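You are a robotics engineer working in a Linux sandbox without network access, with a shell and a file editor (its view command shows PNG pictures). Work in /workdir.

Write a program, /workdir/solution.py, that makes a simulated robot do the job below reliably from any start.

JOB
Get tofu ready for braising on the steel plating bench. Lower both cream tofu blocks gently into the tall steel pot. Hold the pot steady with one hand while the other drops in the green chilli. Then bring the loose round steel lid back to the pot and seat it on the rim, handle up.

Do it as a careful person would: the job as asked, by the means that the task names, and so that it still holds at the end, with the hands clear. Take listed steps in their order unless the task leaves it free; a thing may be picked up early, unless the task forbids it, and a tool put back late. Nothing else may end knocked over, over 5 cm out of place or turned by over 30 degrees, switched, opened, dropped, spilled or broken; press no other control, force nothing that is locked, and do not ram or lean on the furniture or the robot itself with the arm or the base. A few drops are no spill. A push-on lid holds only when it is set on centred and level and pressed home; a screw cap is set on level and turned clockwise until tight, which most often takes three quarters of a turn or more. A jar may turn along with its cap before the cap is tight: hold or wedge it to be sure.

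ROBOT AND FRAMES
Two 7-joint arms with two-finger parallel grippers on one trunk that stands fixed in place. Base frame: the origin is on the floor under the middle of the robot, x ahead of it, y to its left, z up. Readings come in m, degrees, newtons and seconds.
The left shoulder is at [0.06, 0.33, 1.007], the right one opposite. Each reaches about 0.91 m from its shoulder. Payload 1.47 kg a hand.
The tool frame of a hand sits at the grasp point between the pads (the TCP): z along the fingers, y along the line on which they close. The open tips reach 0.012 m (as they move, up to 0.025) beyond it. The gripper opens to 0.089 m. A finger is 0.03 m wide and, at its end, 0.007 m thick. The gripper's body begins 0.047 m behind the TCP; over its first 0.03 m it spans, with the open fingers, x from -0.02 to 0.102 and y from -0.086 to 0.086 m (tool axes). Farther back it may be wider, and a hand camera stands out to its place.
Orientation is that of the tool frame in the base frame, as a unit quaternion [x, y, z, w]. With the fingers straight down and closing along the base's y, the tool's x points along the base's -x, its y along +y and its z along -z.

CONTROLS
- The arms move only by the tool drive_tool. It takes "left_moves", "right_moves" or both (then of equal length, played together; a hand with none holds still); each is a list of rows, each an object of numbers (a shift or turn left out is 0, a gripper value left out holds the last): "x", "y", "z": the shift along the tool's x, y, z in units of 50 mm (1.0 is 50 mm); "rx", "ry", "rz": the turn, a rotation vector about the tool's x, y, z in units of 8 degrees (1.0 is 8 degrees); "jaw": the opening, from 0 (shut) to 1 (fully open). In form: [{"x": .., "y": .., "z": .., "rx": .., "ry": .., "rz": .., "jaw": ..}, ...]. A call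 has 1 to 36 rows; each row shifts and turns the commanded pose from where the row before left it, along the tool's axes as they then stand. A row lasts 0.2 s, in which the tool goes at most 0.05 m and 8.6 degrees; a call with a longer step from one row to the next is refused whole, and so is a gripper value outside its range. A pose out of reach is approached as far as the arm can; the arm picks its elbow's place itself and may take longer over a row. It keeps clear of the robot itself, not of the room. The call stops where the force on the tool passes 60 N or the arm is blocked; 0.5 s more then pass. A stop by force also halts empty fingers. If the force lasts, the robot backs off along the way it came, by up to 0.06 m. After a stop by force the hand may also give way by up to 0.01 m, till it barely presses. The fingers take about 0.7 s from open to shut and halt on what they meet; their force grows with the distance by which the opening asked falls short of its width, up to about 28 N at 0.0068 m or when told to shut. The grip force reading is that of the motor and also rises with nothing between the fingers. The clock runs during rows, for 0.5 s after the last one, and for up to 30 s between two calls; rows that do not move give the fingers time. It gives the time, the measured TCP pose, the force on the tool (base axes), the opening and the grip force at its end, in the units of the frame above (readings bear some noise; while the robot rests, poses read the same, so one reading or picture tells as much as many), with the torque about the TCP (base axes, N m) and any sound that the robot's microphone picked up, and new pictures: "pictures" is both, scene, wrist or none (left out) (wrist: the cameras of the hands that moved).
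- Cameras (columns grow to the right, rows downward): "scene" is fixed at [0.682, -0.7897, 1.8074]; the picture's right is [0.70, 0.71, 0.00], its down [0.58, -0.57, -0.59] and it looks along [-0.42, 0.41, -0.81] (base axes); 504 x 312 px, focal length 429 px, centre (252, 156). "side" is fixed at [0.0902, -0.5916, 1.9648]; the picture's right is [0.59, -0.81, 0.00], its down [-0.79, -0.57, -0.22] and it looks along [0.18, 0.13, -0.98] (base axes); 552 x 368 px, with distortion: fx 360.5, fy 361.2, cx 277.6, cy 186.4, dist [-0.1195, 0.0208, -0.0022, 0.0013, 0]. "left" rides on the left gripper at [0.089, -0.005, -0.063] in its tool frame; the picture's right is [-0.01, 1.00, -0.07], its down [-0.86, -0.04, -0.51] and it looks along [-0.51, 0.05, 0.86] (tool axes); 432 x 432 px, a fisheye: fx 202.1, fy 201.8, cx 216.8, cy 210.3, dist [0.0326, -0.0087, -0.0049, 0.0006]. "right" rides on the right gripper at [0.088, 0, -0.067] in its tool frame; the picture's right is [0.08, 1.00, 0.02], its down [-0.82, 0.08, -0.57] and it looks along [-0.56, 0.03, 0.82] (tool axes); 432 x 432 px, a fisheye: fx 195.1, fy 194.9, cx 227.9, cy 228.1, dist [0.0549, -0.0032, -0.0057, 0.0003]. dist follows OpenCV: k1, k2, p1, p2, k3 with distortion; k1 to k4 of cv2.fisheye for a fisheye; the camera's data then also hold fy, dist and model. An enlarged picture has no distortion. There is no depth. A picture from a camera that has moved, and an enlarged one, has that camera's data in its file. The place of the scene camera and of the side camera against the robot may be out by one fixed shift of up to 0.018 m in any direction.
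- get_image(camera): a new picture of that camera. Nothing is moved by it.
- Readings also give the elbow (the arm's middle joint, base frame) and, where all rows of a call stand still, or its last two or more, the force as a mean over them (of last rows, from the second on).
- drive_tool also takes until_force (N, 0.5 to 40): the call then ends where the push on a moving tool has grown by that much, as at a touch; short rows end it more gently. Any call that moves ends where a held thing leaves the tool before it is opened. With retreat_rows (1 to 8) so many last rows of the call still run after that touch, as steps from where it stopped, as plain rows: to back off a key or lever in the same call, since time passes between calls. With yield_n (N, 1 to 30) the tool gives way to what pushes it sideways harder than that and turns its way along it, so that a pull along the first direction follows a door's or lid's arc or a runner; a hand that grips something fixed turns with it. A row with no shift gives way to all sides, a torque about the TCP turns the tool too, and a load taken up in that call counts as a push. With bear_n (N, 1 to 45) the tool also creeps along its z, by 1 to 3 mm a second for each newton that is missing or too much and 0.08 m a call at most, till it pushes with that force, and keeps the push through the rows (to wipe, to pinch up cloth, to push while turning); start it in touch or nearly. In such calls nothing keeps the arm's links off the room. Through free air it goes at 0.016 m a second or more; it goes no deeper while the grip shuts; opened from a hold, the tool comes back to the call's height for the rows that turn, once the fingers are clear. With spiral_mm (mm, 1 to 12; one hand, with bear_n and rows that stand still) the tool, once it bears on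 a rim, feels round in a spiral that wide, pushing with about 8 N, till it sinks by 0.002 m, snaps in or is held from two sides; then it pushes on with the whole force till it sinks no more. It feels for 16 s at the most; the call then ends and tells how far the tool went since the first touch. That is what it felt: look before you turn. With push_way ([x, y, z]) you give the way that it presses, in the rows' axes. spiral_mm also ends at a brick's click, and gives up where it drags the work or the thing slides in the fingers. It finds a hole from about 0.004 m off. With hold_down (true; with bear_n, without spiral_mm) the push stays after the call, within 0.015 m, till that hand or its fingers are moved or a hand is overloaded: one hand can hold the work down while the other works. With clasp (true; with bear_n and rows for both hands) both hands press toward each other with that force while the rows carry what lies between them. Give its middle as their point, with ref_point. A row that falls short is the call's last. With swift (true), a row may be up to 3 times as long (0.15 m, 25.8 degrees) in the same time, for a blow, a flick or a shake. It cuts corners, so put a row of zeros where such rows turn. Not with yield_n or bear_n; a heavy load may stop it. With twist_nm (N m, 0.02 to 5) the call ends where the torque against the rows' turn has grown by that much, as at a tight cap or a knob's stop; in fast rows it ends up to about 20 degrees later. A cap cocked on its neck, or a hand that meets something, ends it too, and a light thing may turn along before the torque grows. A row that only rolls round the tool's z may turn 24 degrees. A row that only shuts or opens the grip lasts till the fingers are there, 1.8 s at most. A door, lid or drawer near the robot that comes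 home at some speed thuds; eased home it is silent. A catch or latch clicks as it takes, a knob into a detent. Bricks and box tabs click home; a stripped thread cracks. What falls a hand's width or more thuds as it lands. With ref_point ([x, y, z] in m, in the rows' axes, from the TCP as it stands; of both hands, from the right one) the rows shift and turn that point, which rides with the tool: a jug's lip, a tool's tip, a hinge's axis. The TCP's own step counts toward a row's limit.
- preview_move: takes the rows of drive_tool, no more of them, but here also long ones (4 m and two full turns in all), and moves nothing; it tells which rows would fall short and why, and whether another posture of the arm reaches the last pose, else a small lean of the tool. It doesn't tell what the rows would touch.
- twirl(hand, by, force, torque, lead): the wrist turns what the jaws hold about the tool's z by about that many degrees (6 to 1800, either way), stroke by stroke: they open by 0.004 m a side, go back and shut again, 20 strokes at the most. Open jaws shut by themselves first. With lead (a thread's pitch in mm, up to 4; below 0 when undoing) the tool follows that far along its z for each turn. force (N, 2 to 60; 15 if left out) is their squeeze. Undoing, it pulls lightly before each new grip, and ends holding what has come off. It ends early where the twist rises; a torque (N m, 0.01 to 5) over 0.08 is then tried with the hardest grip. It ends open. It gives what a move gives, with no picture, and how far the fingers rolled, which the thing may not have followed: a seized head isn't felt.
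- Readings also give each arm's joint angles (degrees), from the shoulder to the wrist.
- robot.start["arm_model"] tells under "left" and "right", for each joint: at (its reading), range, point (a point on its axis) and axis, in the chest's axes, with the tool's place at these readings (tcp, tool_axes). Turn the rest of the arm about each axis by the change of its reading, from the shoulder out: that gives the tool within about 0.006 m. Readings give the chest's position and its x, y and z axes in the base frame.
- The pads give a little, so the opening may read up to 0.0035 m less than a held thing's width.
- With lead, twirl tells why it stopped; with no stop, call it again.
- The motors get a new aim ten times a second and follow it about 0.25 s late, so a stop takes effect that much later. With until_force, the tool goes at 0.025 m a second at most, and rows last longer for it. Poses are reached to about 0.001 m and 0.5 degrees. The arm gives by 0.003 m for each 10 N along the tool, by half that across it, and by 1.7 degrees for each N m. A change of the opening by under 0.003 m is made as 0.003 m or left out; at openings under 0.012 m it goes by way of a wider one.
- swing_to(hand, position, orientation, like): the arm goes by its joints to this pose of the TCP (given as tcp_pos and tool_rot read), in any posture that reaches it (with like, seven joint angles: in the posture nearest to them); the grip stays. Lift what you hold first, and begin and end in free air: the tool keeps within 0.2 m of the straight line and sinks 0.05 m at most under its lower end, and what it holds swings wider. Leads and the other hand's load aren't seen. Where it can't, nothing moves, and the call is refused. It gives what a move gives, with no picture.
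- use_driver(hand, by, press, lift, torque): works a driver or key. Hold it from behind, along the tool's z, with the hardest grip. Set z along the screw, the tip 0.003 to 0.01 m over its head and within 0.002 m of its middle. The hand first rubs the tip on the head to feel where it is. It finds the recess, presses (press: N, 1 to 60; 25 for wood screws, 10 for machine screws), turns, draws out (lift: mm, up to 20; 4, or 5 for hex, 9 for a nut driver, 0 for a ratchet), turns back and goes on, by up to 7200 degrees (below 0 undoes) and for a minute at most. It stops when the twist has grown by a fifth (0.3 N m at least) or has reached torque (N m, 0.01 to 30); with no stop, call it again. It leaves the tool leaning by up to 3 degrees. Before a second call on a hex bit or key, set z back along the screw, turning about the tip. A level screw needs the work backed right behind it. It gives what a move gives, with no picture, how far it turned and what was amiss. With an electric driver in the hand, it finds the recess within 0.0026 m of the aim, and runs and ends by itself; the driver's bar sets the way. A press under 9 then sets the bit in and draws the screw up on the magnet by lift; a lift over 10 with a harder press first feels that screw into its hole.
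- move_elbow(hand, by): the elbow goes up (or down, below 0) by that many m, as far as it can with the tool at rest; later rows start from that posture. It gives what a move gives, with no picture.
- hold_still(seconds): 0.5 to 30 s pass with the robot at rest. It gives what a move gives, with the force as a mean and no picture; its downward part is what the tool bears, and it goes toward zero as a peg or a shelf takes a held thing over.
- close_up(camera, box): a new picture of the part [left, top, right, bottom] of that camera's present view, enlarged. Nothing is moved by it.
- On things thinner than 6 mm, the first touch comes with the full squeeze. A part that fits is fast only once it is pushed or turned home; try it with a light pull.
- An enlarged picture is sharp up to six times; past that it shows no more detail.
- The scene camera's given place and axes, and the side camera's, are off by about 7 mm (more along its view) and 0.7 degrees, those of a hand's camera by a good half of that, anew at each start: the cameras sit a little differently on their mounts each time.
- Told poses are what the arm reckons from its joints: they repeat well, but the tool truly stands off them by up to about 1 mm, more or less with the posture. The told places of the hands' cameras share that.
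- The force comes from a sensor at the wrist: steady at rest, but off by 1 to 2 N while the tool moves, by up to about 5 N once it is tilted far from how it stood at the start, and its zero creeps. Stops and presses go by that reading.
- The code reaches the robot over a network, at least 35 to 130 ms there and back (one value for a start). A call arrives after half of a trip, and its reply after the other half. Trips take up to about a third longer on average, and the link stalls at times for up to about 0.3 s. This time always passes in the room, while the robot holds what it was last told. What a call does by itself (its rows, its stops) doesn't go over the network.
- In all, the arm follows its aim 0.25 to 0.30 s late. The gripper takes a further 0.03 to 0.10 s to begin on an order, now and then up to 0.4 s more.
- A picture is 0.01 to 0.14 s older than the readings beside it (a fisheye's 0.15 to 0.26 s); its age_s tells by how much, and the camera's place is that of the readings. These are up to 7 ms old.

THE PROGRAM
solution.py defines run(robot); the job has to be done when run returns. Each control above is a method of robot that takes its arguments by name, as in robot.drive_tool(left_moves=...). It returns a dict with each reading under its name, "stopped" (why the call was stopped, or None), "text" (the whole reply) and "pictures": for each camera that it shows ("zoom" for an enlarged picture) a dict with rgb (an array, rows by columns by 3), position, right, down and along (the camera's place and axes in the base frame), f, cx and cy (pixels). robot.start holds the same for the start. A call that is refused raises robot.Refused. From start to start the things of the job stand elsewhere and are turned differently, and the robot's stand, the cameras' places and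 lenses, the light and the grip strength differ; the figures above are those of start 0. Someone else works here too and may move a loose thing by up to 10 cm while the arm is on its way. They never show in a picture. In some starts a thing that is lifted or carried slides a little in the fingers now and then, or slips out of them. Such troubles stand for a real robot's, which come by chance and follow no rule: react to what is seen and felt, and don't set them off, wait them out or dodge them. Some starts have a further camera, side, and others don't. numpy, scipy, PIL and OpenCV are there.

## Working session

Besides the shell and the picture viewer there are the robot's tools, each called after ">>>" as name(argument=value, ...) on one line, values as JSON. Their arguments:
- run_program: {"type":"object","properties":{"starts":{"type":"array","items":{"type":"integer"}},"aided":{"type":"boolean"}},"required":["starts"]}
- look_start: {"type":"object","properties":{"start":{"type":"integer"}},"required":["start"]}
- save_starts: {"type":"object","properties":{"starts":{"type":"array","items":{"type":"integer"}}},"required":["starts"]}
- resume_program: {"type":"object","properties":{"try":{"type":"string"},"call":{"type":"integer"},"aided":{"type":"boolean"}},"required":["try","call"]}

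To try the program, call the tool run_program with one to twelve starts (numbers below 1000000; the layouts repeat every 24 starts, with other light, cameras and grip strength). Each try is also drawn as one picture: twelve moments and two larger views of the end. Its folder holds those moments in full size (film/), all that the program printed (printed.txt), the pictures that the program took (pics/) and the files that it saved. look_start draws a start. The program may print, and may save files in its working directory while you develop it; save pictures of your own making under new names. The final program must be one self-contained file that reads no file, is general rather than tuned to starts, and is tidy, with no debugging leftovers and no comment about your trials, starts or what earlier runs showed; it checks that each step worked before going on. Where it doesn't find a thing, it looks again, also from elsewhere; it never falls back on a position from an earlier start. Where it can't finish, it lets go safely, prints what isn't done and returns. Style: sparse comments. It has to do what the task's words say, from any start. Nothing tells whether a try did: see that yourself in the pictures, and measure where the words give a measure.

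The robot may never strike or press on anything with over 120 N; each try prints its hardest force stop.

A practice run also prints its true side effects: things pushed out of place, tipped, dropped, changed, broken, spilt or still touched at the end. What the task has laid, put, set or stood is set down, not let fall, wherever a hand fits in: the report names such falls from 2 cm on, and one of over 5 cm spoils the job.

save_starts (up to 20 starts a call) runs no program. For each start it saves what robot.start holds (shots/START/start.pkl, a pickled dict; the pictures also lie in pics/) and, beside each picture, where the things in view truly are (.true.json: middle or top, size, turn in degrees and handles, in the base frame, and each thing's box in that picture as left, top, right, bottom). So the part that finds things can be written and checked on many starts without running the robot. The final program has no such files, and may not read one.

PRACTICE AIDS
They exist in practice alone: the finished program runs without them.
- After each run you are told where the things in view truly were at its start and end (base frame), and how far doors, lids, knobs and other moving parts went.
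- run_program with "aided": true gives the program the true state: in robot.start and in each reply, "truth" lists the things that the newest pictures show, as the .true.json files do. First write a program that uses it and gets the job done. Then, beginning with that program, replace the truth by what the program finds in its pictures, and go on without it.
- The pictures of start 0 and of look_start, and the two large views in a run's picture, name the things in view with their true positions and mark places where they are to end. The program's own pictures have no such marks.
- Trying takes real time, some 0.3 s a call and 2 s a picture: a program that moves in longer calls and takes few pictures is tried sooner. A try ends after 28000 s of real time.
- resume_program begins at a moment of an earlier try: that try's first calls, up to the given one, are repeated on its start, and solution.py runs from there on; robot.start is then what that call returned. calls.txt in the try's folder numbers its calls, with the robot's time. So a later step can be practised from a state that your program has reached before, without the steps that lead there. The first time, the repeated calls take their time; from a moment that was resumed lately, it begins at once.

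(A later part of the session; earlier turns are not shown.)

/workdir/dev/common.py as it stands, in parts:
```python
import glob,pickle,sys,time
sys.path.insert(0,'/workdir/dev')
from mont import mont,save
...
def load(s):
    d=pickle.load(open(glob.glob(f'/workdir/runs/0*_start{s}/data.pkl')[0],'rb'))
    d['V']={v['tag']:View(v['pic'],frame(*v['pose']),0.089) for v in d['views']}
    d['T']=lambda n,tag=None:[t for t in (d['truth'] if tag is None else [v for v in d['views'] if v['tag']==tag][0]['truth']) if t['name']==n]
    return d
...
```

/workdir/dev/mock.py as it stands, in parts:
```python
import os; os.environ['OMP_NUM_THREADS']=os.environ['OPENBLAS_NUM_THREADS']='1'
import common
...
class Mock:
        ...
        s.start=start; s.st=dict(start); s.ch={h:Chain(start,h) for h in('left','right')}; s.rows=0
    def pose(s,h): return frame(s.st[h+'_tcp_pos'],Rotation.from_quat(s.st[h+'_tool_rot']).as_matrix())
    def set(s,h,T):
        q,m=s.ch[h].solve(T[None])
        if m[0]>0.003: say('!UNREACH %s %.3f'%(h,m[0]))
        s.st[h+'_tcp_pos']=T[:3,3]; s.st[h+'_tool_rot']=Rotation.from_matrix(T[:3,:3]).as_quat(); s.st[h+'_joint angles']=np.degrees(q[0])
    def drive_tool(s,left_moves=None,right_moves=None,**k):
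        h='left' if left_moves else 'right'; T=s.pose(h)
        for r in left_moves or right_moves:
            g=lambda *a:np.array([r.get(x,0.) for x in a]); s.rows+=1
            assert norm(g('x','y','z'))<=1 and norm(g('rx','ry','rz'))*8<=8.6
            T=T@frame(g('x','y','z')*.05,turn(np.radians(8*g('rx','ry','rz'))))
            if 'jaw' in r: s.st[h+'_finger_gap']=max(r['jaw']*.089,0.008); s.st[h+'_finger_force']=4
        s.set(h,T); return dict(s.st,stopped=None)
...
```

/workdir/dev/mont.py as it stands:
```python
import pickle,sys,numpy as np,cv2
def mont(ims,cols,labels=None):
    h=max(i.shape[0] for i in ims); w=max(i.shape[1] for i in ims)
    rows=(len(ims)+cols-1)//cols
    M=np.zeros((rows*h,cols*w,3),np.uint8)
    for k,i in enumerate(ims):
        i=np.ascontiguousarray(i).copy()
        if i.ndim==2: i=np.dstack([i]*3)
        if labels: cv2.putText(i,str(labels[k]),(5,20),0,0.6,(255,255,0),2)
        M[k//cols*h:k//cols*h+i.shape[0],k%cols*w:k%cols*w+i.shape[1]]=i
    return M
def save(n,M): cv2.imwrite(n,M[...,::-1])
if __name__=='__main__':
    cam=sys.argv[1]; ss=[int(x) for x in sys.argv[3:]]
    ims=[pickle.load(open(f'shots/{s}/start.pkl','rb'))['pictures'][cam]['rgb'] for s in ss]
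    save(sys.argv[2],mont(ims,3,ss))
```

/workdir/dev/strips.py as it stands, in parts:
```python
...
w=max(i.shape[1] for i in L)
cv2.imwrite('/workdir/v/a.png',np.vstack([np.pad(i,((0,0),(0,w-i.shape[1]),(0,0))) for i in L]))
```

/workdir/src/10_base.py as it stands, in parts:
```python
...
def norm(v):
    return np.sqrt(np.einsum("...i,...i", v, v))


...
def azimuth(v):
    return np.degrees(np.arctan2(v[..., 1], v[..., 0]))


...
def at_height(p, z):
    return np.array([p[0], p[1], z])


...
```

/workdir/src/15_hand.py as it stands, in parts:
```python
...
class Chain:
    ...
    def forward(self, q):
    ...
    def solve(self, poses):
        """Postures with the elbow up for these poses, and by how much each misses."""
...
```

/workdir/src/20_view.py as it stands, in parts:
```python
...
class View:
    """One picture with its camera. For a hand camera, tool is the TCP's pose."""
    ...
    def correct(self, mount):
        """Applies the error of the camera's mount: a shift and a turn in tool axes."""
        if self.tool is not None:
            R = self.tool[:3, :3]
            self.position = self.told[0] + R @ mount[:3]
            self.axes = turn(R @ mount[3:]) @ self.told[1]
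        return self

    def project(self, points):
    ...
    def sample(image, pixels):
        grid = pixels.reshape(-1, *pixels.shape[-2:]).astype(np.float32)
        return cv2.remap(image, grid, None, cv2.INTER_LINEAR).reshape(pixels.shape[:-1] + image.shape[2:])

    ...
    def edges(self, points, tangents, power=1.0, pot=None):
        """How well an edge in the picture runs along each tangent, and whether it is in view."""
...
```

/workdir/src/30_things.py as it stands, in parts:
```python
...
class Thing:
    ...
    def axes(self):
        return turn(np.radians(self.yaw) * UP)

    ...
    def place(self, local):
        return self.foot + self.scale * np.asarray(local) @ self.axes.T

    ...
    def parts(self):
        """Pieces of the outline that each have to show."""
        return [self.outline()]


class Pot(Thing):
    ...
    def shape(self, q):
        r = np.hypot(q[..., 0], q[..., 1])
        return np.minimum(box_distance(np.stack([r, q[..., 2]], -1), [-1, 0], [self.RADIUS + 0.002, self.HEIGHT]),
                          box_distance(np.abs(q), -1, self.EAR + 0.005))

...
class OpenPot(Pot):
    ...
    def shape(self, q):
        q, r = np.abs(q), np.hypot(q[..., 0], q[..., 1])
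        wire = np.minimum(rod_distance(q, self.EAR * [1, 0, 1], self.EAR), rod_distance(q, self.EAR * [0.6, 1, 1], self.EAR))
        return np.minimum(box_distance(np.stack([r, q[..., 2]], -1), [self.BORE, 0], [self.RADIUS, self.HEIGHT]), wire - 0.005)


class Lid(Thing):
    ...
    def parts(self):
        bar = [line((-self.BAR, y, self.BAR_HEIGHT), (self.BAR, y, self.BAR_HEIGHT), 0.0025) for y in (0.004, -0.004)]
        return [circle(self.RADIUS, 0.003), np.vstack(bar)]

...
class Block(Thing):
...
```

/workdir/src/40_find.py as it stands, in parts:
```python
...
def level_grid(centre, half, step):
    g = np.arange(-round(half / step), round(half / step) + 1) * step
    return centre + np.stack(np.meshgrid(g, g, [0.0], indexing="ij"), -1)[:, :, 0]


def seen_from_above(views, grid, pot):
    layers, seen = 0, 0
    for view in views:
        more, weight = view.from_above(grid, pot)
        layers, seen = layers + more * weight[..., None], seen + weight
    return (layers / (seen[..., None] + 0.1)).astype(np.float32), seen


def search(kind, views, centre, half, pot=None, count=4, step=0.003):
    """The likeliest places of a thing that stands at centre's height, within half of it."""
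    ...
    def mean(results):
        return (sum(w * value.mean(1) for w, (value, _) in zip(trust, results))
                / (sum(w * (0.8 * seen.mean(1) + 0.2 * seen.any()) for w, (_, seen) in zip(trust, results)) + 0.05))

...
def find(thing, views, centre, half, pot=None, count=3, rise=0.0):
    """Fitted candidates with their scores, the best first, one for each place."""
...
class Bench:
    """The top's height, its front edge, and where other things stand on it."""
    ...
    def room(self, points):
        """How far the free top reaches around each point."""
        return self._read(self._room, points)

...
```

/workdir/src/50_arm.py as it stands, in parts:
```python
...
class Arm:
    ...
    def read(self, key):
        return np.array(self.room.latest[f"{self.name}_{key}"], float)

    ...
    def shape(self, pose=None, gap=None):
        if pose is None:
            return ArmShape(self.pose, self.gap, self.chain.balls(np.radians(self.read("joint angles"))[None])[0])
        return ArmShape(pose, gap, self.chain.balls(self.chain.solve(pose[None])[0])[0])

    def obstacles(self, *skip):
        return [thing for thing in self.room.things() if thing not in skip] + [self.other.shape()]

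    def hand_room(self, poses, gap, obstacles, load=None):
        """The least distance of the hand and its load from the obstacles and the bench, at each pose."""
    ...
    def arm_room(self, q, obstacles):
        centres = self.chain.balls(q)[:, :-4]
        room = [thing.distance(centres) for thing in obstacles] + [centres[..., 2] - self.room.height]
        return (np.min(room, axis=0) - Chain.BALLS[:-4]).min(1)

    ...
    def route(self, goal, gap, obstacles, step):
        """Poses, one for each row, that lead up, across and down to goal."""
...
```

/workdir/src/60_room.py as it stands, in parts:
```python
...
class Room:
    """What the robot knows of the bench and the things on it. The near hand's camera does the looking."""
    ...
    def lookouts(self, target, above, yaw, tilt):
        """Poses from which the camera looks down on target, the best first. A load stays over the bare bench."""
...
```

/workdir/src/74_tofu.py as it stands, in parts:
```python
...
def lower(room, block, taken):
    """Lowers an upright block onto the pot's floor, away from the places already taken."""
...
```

```bash
cd /workdir && echo == 7; grep -v "truth\|snap " runs/031_start7/log.txt | grep -m1 -B7 -A12 NOROUTE | cut -c1-150; echo == 15; grep "find lid\|find pot\|mount" runs/031_start15/log.txt | cut -c1-170
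```

```text
== 7
121 232s rearrange/lift/move r[0.6288, -0.2738, 0.9017] F[-0.4, -0.6, -0.7] g44.5/2.9 q[91, 80, -86, 120, 59, 35, 31] 
122 236s rearrange/set_down/travel r[0.6074, -0.2734, 0.9165] F[-0.9, -0.6, -0.3] g44.5/3.0 q[64, 42, -84, 118, 87, 78, 65] 
123 238s rearrange/set_down/feel/move r[0.6086, -0.2725, 0.8792] F[-0.7, -0.4, 0.7] g44.5/3.9 q[60, 45, -79, 118, 90, 78, 61] TOUCH
124 240s rearrange/set_down/let_go/jaw r[0.6086, -0.2725, 0.8792] F[-0.7, -0.4, 0.2] g61.6/0.1 q[60, 45, -79, 118, 90, 78, 61] 
125 241s rearrange/set_down/let_go/move r[0.6077, -0.2722, 0.939] F[-0.4, -0.3, -0.2] g61.6/0.0 q[65, 41, -86, 116, 84, 80, 67] 
126 244s locate/look/unwind r[0.6068, -0.2731, 1.1874] F[-0.8, -0.5, 0.3] g61.6/0.0 q[66, 29, -101, 88, 69, 97, 92] 
127 247s locate/look/unwind/swing r[0.5469, -0.2114, 1.187] F[-0.5, -0.7, 0.0] g61.6/0.0 q[22, 18, -2, 56, -13, 111, 113] 
   NOROUTE
128 248s locate/look/travel/unwind/swing r[0.547, -0.2111, 1.1866] F[-0.6, -0.6, 0.2] g61.6/0.1 q[22, 18, -2, 56, -13, 111, 113] 
   NOROUTE
   NOROUTE
129 250s locate/look/travel/unwind/swing r[0.547, -0.2111, 1.1866] F[-0.4, -0.4, 0.2] g61.6/0.1 q[22, 18, -2, 56, -13, 111, 113] 
   NOROUTE
   NOROUTE
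130 252s locate/look/travel/unwind/swing r[0.547, -0.2111, 1.1866] F[-0.5, -0.5, 0.2] g61.6/0.0 q[22, 18, -2, 56, -13, 111, 113] 
   NOROUTE
   NOROUTE
131 254s locate/look/travel/unwind/swing r[0.547, -0.2111, 1.1866] F[-0.5, -0.4, 0.4] g61.6/0.0 q[22, 18, -2, 56, -13, 111, 113] 
   NOROUTE
   NOROUTE
== 15
   mount [-6.25 -1.53  2.13  0.14 -0.15 -0.11]
   find lid [0.7757 0.0509 0.8137] y5 =0.47 | [ 0.7649 -0.0178  0.8137] y2 =0.31 | [ 0.4623 -0.8506  0.8137] y134 =0.28
   find lid [0.7779 0.0042 0.8137] y47 =0.34 | [0.759  0.0815 0.8137] y12 =0.16 | [0.8442 0.1499 0.8137] y74 =0.11
   find lid [ 0.8926 -0.0826  0.8137] y81 =0.22 | [ 0.7503 -0.0009  0.8137] y90 =0.19 | [ 0.7529 -0.083   0.8137] y168 =0.12
   find lid [ 0.4308 -0.8723  0.8137] y130 =0.34 | [ 0.3735 -0.9239  0.8137] y131 =0.28 | [ 0.4585 -0.8429  0.8137] y134 =0.28
   find lid [-0.0679 -1.0059  0.8137] y7 =0.24 | [-0.0245 -0.9253  0.8137] y116 =0.16 | [-0.0077 -0.8979  0.8137] y133 =0.15
   find lid [ 0.3716 -0.9264  0.8137] y133 =0.39 | [ 0.4622 -0.8515  0.8137] y133 =0.32 | [ 0.2547 -0.9845  0.8137] y43 =0.15
   find lid [ 0.8638 -0.4537  0.8137] y2 =0.18 | [ 0.8084 -0.4613  0.8137] y23 =0.18 | [ 0.87   -0.3682  0.8137] y133 =0.17
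```

```bash
cd /workdir && cat dev/common.py && cat > dev/rr.py <<'E'
"""load a run's rec.pkl"""
import os; os.environ['OMP_NUM_THREADS']=os.environ['OPENBLAS_NUM_THREADS']='1'
import common, glob
from common import *
np.set_printoptions(precision=3, suppress=True, linewidth=200)
class Fake:
    class Refused(Exception): pass
    def __init__(s, start): s.start=start
def rec(run, s): return pickle.load(open(f'/workdir/runs/{int(run):03d}_start{s}/rec.pkl','rb'))
def views_of(r, k, mount=None):
    sn=r['snaps'][k]
    return [View(p, sn['tool'], sn['gap'], sn['load']).correct(r['snaps'][-1]['mount'] if mount is None else mount) for p in sn['pics']]
def room_of(r, k=-1, things=None):
    sn=r['snaps'][k]; room=Room(Fake(r['start'])); room.height=sn['height']; room.mount=sn['mount']
    for name, v in things or sn['things']:
        t=getattr(common,name)(**v)
        if name=='Block': room.blocks.append(t)
        else: setattr(room,name.lower(),t)
    if 'bench' in r: room.bench=Bench.__new__(Bench); vars(room.bench).update(r['bench'])
    if room.pot: room.near,room.far=sorted((room.near,room.far),key=lambda a:norm(a.chain.shoulder-room.pot.foot))
    put(room.near, sn['tool']); put(room.far, room.far.rest); room.near.load=sn['load']
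    return room
def put(arm, T=None, q=None, gap=None):
    if T is None: T=arm.chain.forward(np.radians(np.array([q],float)))[0][0]
    if q is None: q=np.degrees(arm.chain.solve(T[None])[0][0])
    L=arm.room.latest=dict(arm.room.latest); h=arm.name
    L[h+'_tcp_pos']=T[:3,3]; L[h+'_tool_rot']=Rotation.from_matrix(T[:3,:3]).as_quat(); L[h+'_joint angles']=q
    if gap is not None: L[h+'_finger_gap']=gap
def desc(T): return '%s y%.0f t%.0f'%(T[:3,3],azimuth(T[:3,0]),np.degrees(np.arcsin(T[2,0])))
E
cat > /tmp/t.py <<'E'
import sys; sys.path.insert(0,'/workdir/dev')
from rr import *
r=rec(31,7); room=room_of(r); arm=room.near
b=room.blocks[-1]; b.foot=at_height([0.617,-0.257],room.height); b.size=Block.ON_END
put(arm,q=[22, 18, -2, 56, -13, 111, 113],gap=.0616)
print(desc(arm.pose))
for pose in itertools.islice(room.lookouts(b.middle,0.32,azimuth(arm.pose[:3,1])+90,15),4):
    q,m=arm.chain.solve(pose[None]); print(desc(pose),np.degrees(q).round(), arm.route(pose,.06,arm.obstacles(),.045) is not None, arm.hand_room(np.stack([arm.pose,pose]),.06,arm.obstacles()), arm.arm_room(np.vstack([np.radians(arm.read('joint angles')),q]),arm.obstacles()))
print(np.degrees(arm.chain.low),np.degrees(arm.chain.high))
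r=rec(31,15)
from mont import mont,save
save('/workdir/v/a.png',mont([cv2.resize(p['rgb'],(400,400)) for k in (0,1,4) for p in r['snaps'][k]['pics']][:6],3,['']*6))
E
python3 /tmp/t.py
```

```text
import glob,pickle,sys,time
sys.path.insert(0,'/workdir/dev')
from mont import mont,save
for f in sorted(glob.glob('/workdir/src/*.py')): exec(compile(open(f).read(),f,'exec'))
np.set_printoptions(precision=4,suppress=True,linewidth=200)
def load(s):
    d=pickle.load(open(glob.glob(f'/workdir/runs/0*_start{s}/data.pkl')[0],'rb'))
    d['V']={v['tag']:View(v['pic'],frame(*v['pose']),0.089) for v in d['views']}
    d['T']=lambda n,tag=None:[t for t in (d['truth'] if tag is None else [v for v in d['views'] if v['tag']==tag][0]['truth']) if t['name']==n]
    return d
def loadc(s):
    d=load(s); m=pickle.load(open(f'/workdir/cache/mount{s}.pkl','rb'))
    for v in d['V'].values(): v.correct(m)
    d['bench']=d['T']('soup pot')[0]['foot_top_z'][0]
    return d
[ 0.549 -0.211  1.193] y-97 t14
[ 0.626 -0.189  1.061] y-98 t15 [[ 20.  30.  -1.  61. -13.  96. 116.]] False [0.336 0.101] [0.128 0.115]
[ 0.608 -0.189  1.061] y-83 t15 [[ 21.  21.  -1.  75. -14.  88. 104.]] True [0.336 0.23 ] [0.128 0.125]
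[ 0.591 -0.194  1.061] y-68 t15 [[ 21.  13.  -1.  87. -15.  80.  91.]] True [0.336 0.23 ] [0.128 0.134]
[ 0.596 -0.193  1.061] y-98 t15 [[ 21.  22.  -1.  73. -13.  92. 118.]] True [0.336 0.23 ] [0.128 0.124]
[-175. -116. -175.   -3. -175.  -95. -175.] [175. 118. 175. 181. 175. 178. 175.]
```

View /workdir/v/a.png

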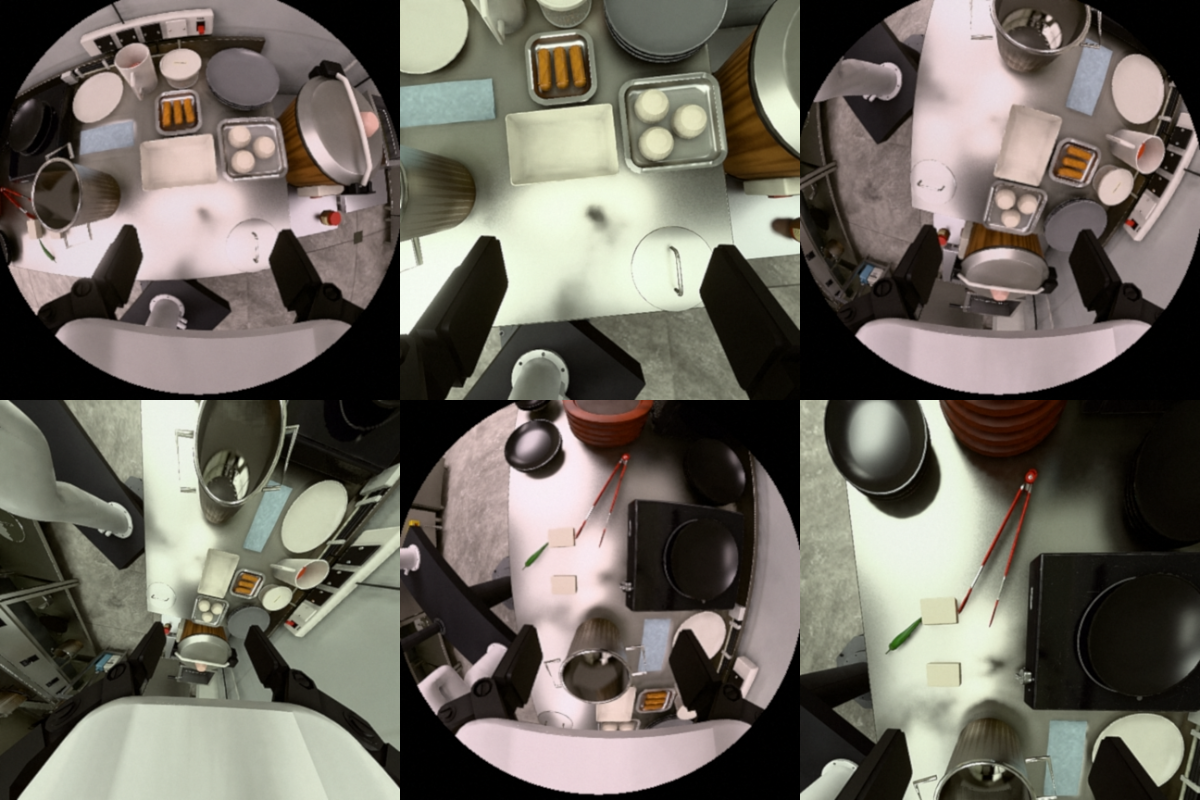

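```bash
cd /workdir && cat dev/t_find.py | head -40; cat > /tmp/t.py <<'E'
import sys; sys.path.insert(0,'/workdir/dev')
from rr import *
r=rec(31,15); room=room_of(r); V=[v for k in range(5) for v in views_of(r,k)]
lid=Lid(at_height([0.003,-0.708],room.pot.foot[2]),132)
print(fit(lid,V,room.pot))
for i,v in enumerate(V):
    t,s=fit(lid,[v],room.pot); print(i,round(s,2),(1000*(t.foot-lid.foot)).round(),[ [round(float(x.mean()),2) for x in v.edges(t.place(p[:,:3]),p[:,3:]@t.axes.T)] for p in lid.parts()], round(min(v.f[0] / norm(v.position - lid.foot) / 400, 2)**2,2))
for t in search(Lid(),V,room.pot.foot,0.6,room.pot,30): print(t.foot[:2],round(fit(t,V,room.pot)[1],2),end=' ')
print()
for k in range(5): print(desc(r['snaps'][k]['tool']))
E
python3 /tmp/t.py
```

```text
from common import *
import warnings; warnings.simplefilter('ignore')
def tyaw(t):
    if 'corners' not in t: return t['yaw']
    c=np.array(t['corners']); a=c[1]-c[0]; e=c[2]-c[1]
    return azimuth(a if norm(a)>norm(e) else e)
def rep(found,T,period=180):
    o=[]
    for th,sc in found:
        t=min(T,key=lambda t:norm(np.array(t['centre'][:2])-th.foot[:2])) if T else None
        if t and norm(np.array(t['centre'][:2])-th.foot[:2])<0.02: o.append('%.2f[%.1f,%.0f]'%(sc,1000*norm(np.array(t['centre'][:2])-th.foot[:2]),wrap(th.yaw-tyaw(t),period)))
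        else: o.append('%.2f'%sc)
    return ' '.join(o)
if __name__=='__main__':
  for s in map(int,sys.argv[1:]):
    d=loadc(s); V=[v for k,v in d['V'].items() if 'survey' in k]; t0=time.time()
    last=[k for k in d['V'] if 'survey' in k][-1]
    pc=at_height(d['T']('soup pot')[0]['centre'],d['bench'])
    P=find(Pot(),V,pc,0.12,count=2,rise=0.004); pot=P[0][0]; t1=time.time()
    print(s,'pot',rep(P,d['T']('soup pot',last)),'dz%.1f'%(1000*(pot.foot[2]-d['bench'])),end=' | ')
    print('tofu',rep(find(Block(),V,pc,0.55,pot,4),d['T']('tofu block')),end=' | '); t2=time.time()
    print('lid',rep(find(Lid(),V,pc,0.55,pot,3),d['T']('pot lid')),end=' | ');t3=time.time()
    print('chi',rep(find(Chilli(),V,pc,0.55,pot,2),d['T']('chilli'),360),end=' | ');t4=time.time()
    print('tongs',rep(find(Tongs(),V,pc,0.6,pot,2),[]),'| t',np.diff([t0,t1,t2,t3,t4,time.time()]).round(1))
(Lid(foot=array([ 0.002, -0.712,  0.814]), yaw=np.float64(138.6784781108856), scale=np.float64(1.0)), np.float64(0.3330177339825955))
0 0.17 [ 3. -0.  0.] [[0.27, 0.6], [0.13, 0.61]] 0.76
1 0.64 [ 1. -1.  0.] [[0.49, 0.6], [0.49, 0.58]] 1.49
2 0.19 [-4. -3.  0.] [[0.36, 1.0], [0.22, 1.0]] 0.61
3 0.18 [-6. -6.  0.] [[0.34, 1.0], [0.33, 1.0]] 0.2
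4 0.29 [-3. -1.  0.] [[0.36, 1.0], [0.37, 1.0]] 0.45
5 0.14 [-2. -2.  0.] [[0.36, 0.4], [0.0, 0.0]] 0.88
6 0.2 [-4. -7.  0.] [[0.29, 1.0], [0.29, 1.0]] 0.33
7 0.13 [-5. -7.  0.] [[0.26, 1.0], [0.27, 1.0]] 0.11
8 0.0 [-3. -1.  0.] [[0.0, 0.0], [0.0, 0.0]] 0.25
9 0.0 [-3. -1.  0.] [[0.0, 0.0], [0.0, 0.0]] 0.42
[0.774 0.052] 0.47 [ 0.765 -0.014] 0.31 [ 0.015 -1.028] 0.27 [ 0.378 -0.926] 0.25 [ 0.465 -0.848] 0.28 [ 0.804 -0.473] 0.18 [ 0.783 -0.377] 0.15 [ 0.774 -0.5  ] 0.19 [ 0.867 -0.356] 0.2 [ 0.54  -0.242] 0.13 [-0.036 -0.959] 0.22 [ 0.831 -0.179] 0.21 [ 0.18  -0.929] 0.36 [ 0.12  -0.866] 0.15 [ 0.072 -0.563] 0.15 [ 0.96  -0.071] 0.27 [ 0.201 -0.998] 0.18 [ 0.708 -0.875] 0.17 [ 0.399 -0.704] 0.17 [ 0.453 -0.92 ] 0.14 [ 0.51  -0.674] 0.13 [ 0.594 -0.785] 0.11 [ 0.984 -0.599] 0.08 [ 0.606 -0.701] 0.12 [ 0.243 -0.842] 0.1 [ 0.573 -0.731] 0.15 [ 0.24  -0.404] 0.1 [ 0.552 -0.638] 0.11 [ 0.999 -0.113] 0.2 [ 0.786 -0.251] 0.1 
[ 0.186 -0.703  1.185] y-54 t30
[ 0.278 -0.717  1.219] y55 t-0
[ 0.475 -0.52   1.184] y-135 t30
[ 0.498 -0.395  1.22 ] y-44 t0
[ 0.627 -0.408  1.199] y42 t15
```

```bash
cd /workdir && cat > /tmp/t.py <<'E'
import sys; sys.path.insert(0,'/workdir/dev')
from rr import *
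r=rec(31,15); room=room_of(r); V=[v for k in range(5) for v in views_of(r,k)]
c=at_height([0.003,-0.708],room.pot.foot[2])
print([(t.foot,t.yaw) for t in search(Lid(),V,c,0.05,room.pot,2)])
ims=[]
for vs in (V,V[1:2],V[2:]):
  for z in (0.003,0.035):
    L,seen=seen_from_above(vs,level_grid(c+z*UP,0.15,0.003),room.pot)
    hsv=np.dstack([(np.degrees(np.arctan2(L[...,1],L[...,0]))%360)/2,np.full(L.shape[:2],255),255*np.hypot(L[...,0],L[...,1])]).astype(np.uint8)
    ims.append(cv2.resize(cv2.cvtColor(hsv,cv2.COLOR_HSV2RGB),(210,210)))
save('/workdir/v/a.png',mont(ims,6,['']*6))
print([round(v.grain*1e5,1) for v in V], room.pot.foot)
E
python3 /tmp/t.py
```

```text
[(array([ 0.   , -0.711,  0.814]), np.float64(140.0))]
[np.float32(7.8), np.float32(4.2), np.float32(7.3), np.float32(6.1), np.float32(9.0), np.float32(4.8), np.float32(9.0), np.float32(10.5), np.float32(8.9), np.float32(6.6)] [ 0.465 -0.539  0.814]
```

View /workdir/v/a.png

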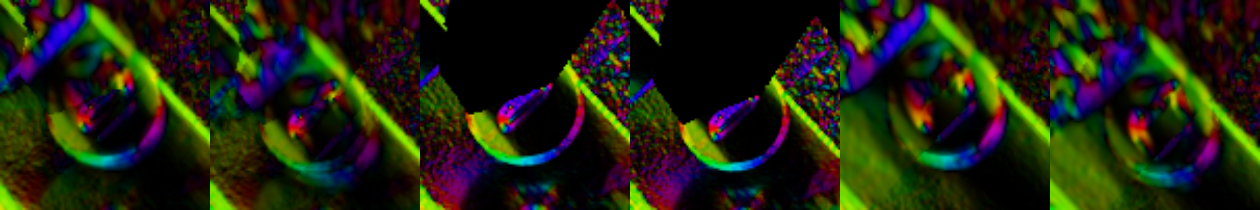

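```bash
cd /workdir && echo == 20; grep -v "snap " runs/031_start20/log.txt | grep -m1 -B8 "clear_hands" | grep -v truth | cut -c1-150; echo == 18;  grep -v "truth\|snap " runs/031_start18/log.txt | awk '$1==115{p=1} $1==200{p=0} p' | grep -v "lower/\|let_go" | sed 's/ F\[[^]]*\]//' | cut -c1-125 | head -70
```

```text
== 20
   fit tofu block [ 0.5582 -0.2828  0.822 ] y141 h30 =1.21 d [-0.3  0.4  0. ] s1.000
   skewer [-0.1169 -1.      0.136 ]
71 154s rearrange/pick/travel r[0.505, -0.1773, 0.911] F[-0.5, 1.5, 0.4] g62.0/0.0 q[0, -8, 20, 146, -124, 18, 140] 
   fit tofu block [ 0.5218 -0.1789  0.822 ] y-1 h30 =1.00 d [0.7 0.3 0. ] s1.000
   fit tongs [ 0.7615 -0.2156  0.822 ] y222 =1.52 d [ 7.8 -2.1  0. ] s1.000
   find tongs [ 0.7634 -0.2172  0.822 ] y221 =1.55 | [ 0.6921 -0.2825  0.822 ] y234 =0.72
   fit tofu block [ 0.5584 -0.2822  0.822 ] y141 h30 =0.90 d [-0.   0.9  0. ] s1.000
75 160s recovering/clear_hands/let_go/jaw r[0.5045, -0.1772, 0.9115] F[-0.4, 1.6, 0.5] g66.0/0.0 q[0, -9, 20, 146, -123, 18, 140] 
== 18
```

```bash
cd /workdir && cat > dev/lg.sh <<'E'
# lg.sh RUN START FROM TO
grep -v "truth\|snap " /workdir/runs/$(printf %03d $1)_start$2/log.txt | awk -v a=$3 -v b=$4 '/^[0-9]/{p=($1>=a && $1<=b)} p' | sed 's/, /,/g; s/  */ /g' | cut -c1-${W:-135}
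E
bash dev/lg.sh 31 18 112 215 | grep -v "lower/\|let_go\|fit \|find " | sed 's/ F\[[^]]*\]//' | head -50; grep skewer runs/031_start18/log.txt
```

```text
114 220s locate/look/travel r[0.5577,-0.3153,1.0471] g34.4/0.1 q[-37,-9,34,116,12,57,-26] 
 skewer [ 0.0045 -1. 0.18 ]
 skewer [ 0.0045 -1. 0.18 ]
118 228s nudge_tongs/pick/travel r[0.6895,-0.2829,0.9003] g22.4/0.0 q[-25,33,35,91,-16,52,-22] 
124 236s locate/look/travel r[0.5641,-0.3313,1.0463] g26.4/0.0 q[-42,-5,36,112,14,60,-44] 
 skewer [ 0.0045 -1. 0.18 ]
 skewer [ 0.0045 -1. 0.18 ]
128 244s strip/pick/travel r[0.6892,-0.2831,0.9024] g22.4/0.2 q[-27,33,38,91,-18,53,-22] 
132 247s strip/pick/move r[0.6895,-0.2822,0.875] g22.4/0.0 q[-26,35,36,93,-20,50,-20] 
133 250s strip/pick/feel/move r[0.6885,-0.2823,0.8413] g22.4/0.1 q[-25,38,35,94,-21,45,-19] 
134 251s strip/pick/jaw r[0.6886,-0.2823,0.8418] g4.0/25.6 q[-25,38,35,94,-21,45,-19] 
135 252s strip/lift/move r[0.6888,-0.2826,0.8863] g4.0/25.3 q[-26,34,36,92,-18,51,-21] 
136 259s strip/travel r[0.5094,-0.1335,0.9324] g4.0/25.9 q[-52,13,66,120,24,54,-96] 
137 261s strip/move r[0.5109,-0.1334,0.8958] g4.0/25.9 q[-48,19,63,123,20,48,-96] 
 NOROUTE
138 267s strip/travel/unwind/swing l[0.446,0.0811,1.1716] g88.8/0.1 q[-1,11,4,93,63,114,170] 
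 NOROUTE
139 269s recovering/clear_hands/withdraw/jaw l[0.446,0.0814,1.1714] g45.2/0.0 q[-1,11,4,93,63,114,170] 
140 270s recovering/clear_hands/withdraw/move l[0.4794,0.1289,1.1874] g45.2/0.0 q[-5,18,2,81,63,122,172] 
141 274s recovering/clear_hands/withdraw/park/swing l[0.3298,0.33,1.2476] g45.2/0.1 q[0,-28,0,95,0,112,10] 
142 279s recovering/clear_hands/set_down/travel r[0.6895,-0.2833,0.8823] g4.0/25.9 q[-27,35,38,93,-20,50,-20] 
143 282s recovering/clear_hands/set_down/feel/move r[0.6889,-0.2821,0.8424] g4.0/25.9 q[-26,38,35,94,-22,45,-19] TOUCH
144 283s recovering/clear_hands/set_down/feel/move r[0.6889,-0.2823,0.842] g4.0/25.6 q[-26,38,35,94,-22,45,-19] TOUCH
145 284s recovering/clear_hands/set_down/feel/move r[0.6894,-0.2822,0.842] g4.0/25.7 q[-26,38,35,94,-22,45,-19] TOUCH
146 285s recovering/clear_hands/set_down/feel/move r[0.6888,-0.2824,0.8421] g4.0/26.0 q[-26,38,35,94,-22,45,-19] TOUCH
147 286s recovering/clear_hands/set_down/feel/move r[0.689,-0.2823,0.8419] g4.0/25.4 q[-26,38,35,94,-22,45,-19] TOUCH
152 294s locate/look/travel r[0.5643,-0.3322,1.0458] g26.0/0.1 q[-44,-6,38,112,15,60,-45] 
156 298s locate/look/travel r[0.5457,-0.3231,1.046] g26.0/0.0 q[-42,-3,35,109,17,70,-79] 
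 skewer [-0.061 -1. 0.218]
166 313s locate/look/travel r[0.564,-0.3288,1.0463] g48.0/0.0 q[-45,4,40,100,12,75,-90] 
 skewer [-0.0609 -1. 0.222 ]
188 357s contents/locate/look/travel r[0.4921,-0.521,1.1653] g33.5/0.1 q[-56,18,52,66,-24,113,139] 
192 361s restore_tongs/locate/look/unwind/swing r[0.6074,-0.2441,1.1713] g33.5/0.1 q[17,20,-1,57,-14,100,84] 
 NOROUTE
193 362s restore_tongs/locate/look/travel/unwind/swing r[0.6072,-0.2443,1.1718] g33.5/0.0 q[17,20,-1,57,-14,100,84] 
 NOROUTE
 NOROUTE
194 364s restore_tongs/locate/look/travel/unwind/swing r[0.6073,-0.2444,1.1718] g33.5/0.1 q[17,20,-1,57,-14,100,84] 
 NOROUTE
 NOROUTE
195 366s restore_tongs/locate/look/travel/unwind/swing r[0.6073,-0.2443,1.1718] g33.5/0.0 q[17,20,-1,57,-14,100,84] 
 NOROUTE
 NOROUTE
196 367s restore_tongs/locate/look/travel/unwind/swing r[0.6073,-0.2443,1.1718] g33.5/0.2 q[17,20,-1,57,-14,100,84] 
 NOROUTE
197 370s locate/look/travel r[0.5557,-0.0805,1.0453] g33.5/0.1 q[30,17,2,81,-15,84,105] 
201 375s pick/travel r[0.5796,-0.1538,0.8995] g33.5/0.0 q[22,15,-5,109,5,50,147] 
207 385s locate/look/travel r[0.5838,-0.0981,1.0459] g37.6/0.0 q[30,29,-1,62,-10,96,130] 
211 392s pick/travel r[0.5782,-0.1553,0.8993] g32.4/0.0 q[22,15,-5,109,4,50,146] 
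   skewer [-0.0361 -1.      0.27  ]
   skewer [-0.0495 -1.      0.268 ]
   skewer [-0.088 -1.     0.268]
   skewer [ 0.0045 -1.      0.18  ]
   skewer [ 0.0045 -1.      0.18  ]
   skewer [ 0.0045 -1.      0.18  ]
   skewer [ 0.0045 -1.      0.18  ]
   skewer [-0.061 -1.     0.218]
   skewer [-0.0609 -1.      0.222 ]
```

```bash
cd /workdir && cat > dev/sn.py <<'E'
# sn.py PATTERN zoomidx size cols RUN:START ...
from rr import *
ims=[];labs=[]
for a in sys.argv[5:]:
    r=rec(*a.split(':'))
    for k,s in enumerate(r['snaps']):
        if any((p.isdigit() and int(p)==k) or (not p.isdigit() and p in s['where']) for p in sys.argv[1].split(',')):
            ims.append(cv2.resize(s['pics'][int(sys.argv[2])]['rgb'],(int(sys.argv[3]),)*2,interpolation=cv2.INTER_AREA)); labs.append('%s %d'%(a,k))
save('/workdir/v/a.png',mont(ims,int(sys.argv[4]),labs))
E
cd dev; python3 sn.py contents 1 300 4 31:11 31:14 31:20 31:18 31:7
```

```text
(no output)
```

View /workdir/v/a.png

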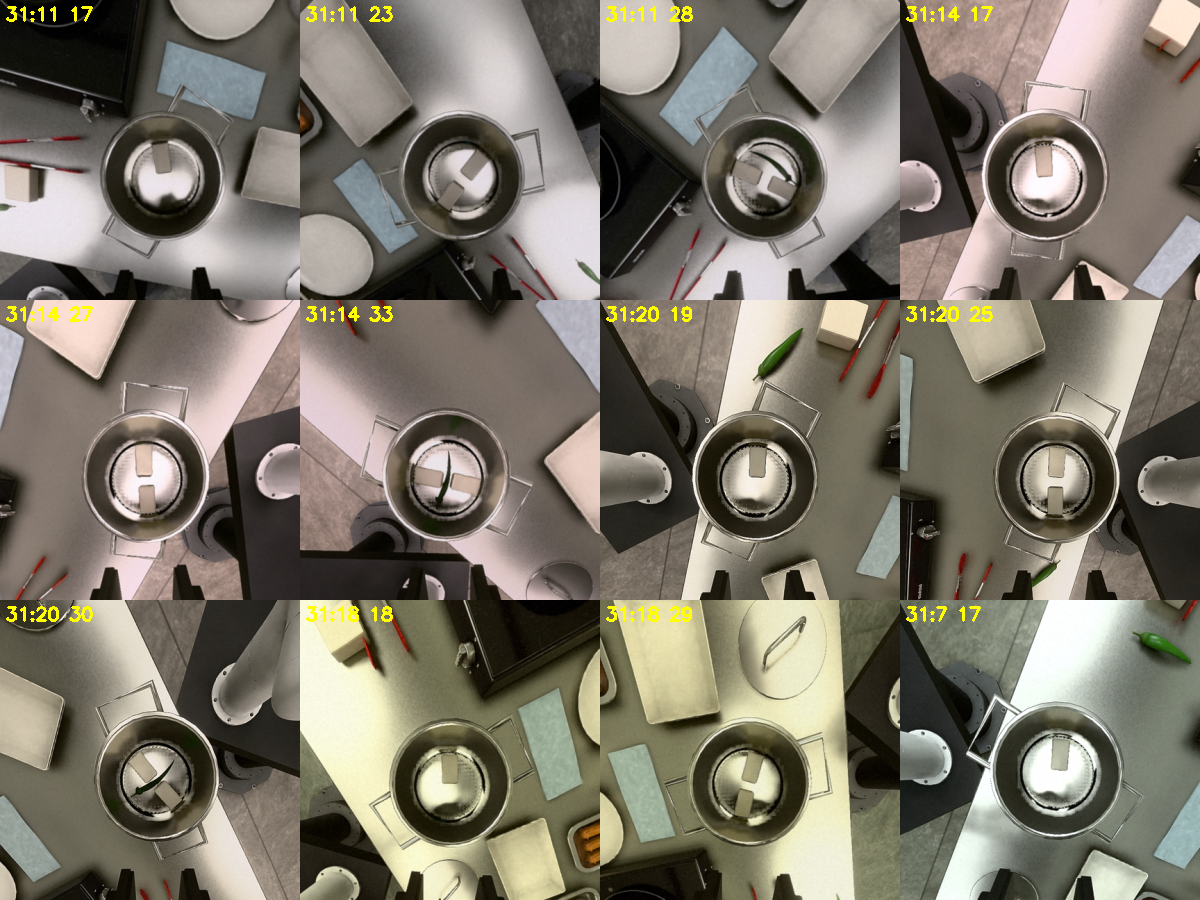

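```bash
cd /workdir && cat > dev/t_in.py <<'E'
from rr import *
for a in sys.argv[1:]:
    r=rec(*a.split(':'))
    for k,s in enumerate(r['snaps']):
        if 'contents' in s['where'] or s['where'].endswith('in_pot'):
            room=room_of(r,k); v=views_of(r,k)[1]; pot=room.pot; floor=pot.foot+Pot.FLOOR*UP
            f=find(Block(),[v],floor,0.06)
            g=level_grid(floor+0.02*UP,0.07,0.001); m=norm(g-g[70,70])<0.07
            t=v.sample(v.tints,v.project(g))
            print(a,k,[(round(sc,2),int(b.size[2]*1000)) for b,sc in f[:4]],'green %.1f %.1f'%((t[...,1]*m).sum()/100,((t[...,1]>0.15)*m).sum()/100))
E
cd dev; python3 t_in.py 31:11 31:14 31:20 31:18 31:7 | sed 's/np.float64//g'
```

```text
31:11 17 [((1.0), 68), ((0.23), 68), ((0.11), 68)] green 0.0 0.0
31:11 23 [((1.07), 68), ((0.81), 68)] green 0.0 0.0
31:11 28 [((0.93), 68), ((0.92), 68), ((0.29), 48)] green 1.6 3.0
31:14 17 [((1.14), 68), ((0.11), 48), ((0.09), 48)] green 0.0 0.0
31:14 27 [((1.06), 68), ((0.97), 68)] green 0.0 0.0
31:14 33 [((1.05), 68), ((1.01), 68)] green 2.5 4.7
31:20 19 [((1.05), 68), ((0.15), 68), ((0.12), 48)] green 0.0 0.0
31:20 25 [((0.98), 68), ((0.86), 68), ((0.07), 30)] green 0.0 0.0
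31:20 30 [((1.03), 68), ((1.01), 68), ((0.19), 68)] green 4.9 6.9
31:18 18 [((1.12), 68), ((0.23), 68), ((-0.0), 68)] green 0.0 0.0
31:18 29 [((1.14), 68), ((1.08), 68), ((0.24), 68)] green 0.0 0.0
31:7 17 [((1.08), 68), ((0.14), 48), ((0.13), 30), ((0.09), 48)] green 0.0 0.0
```

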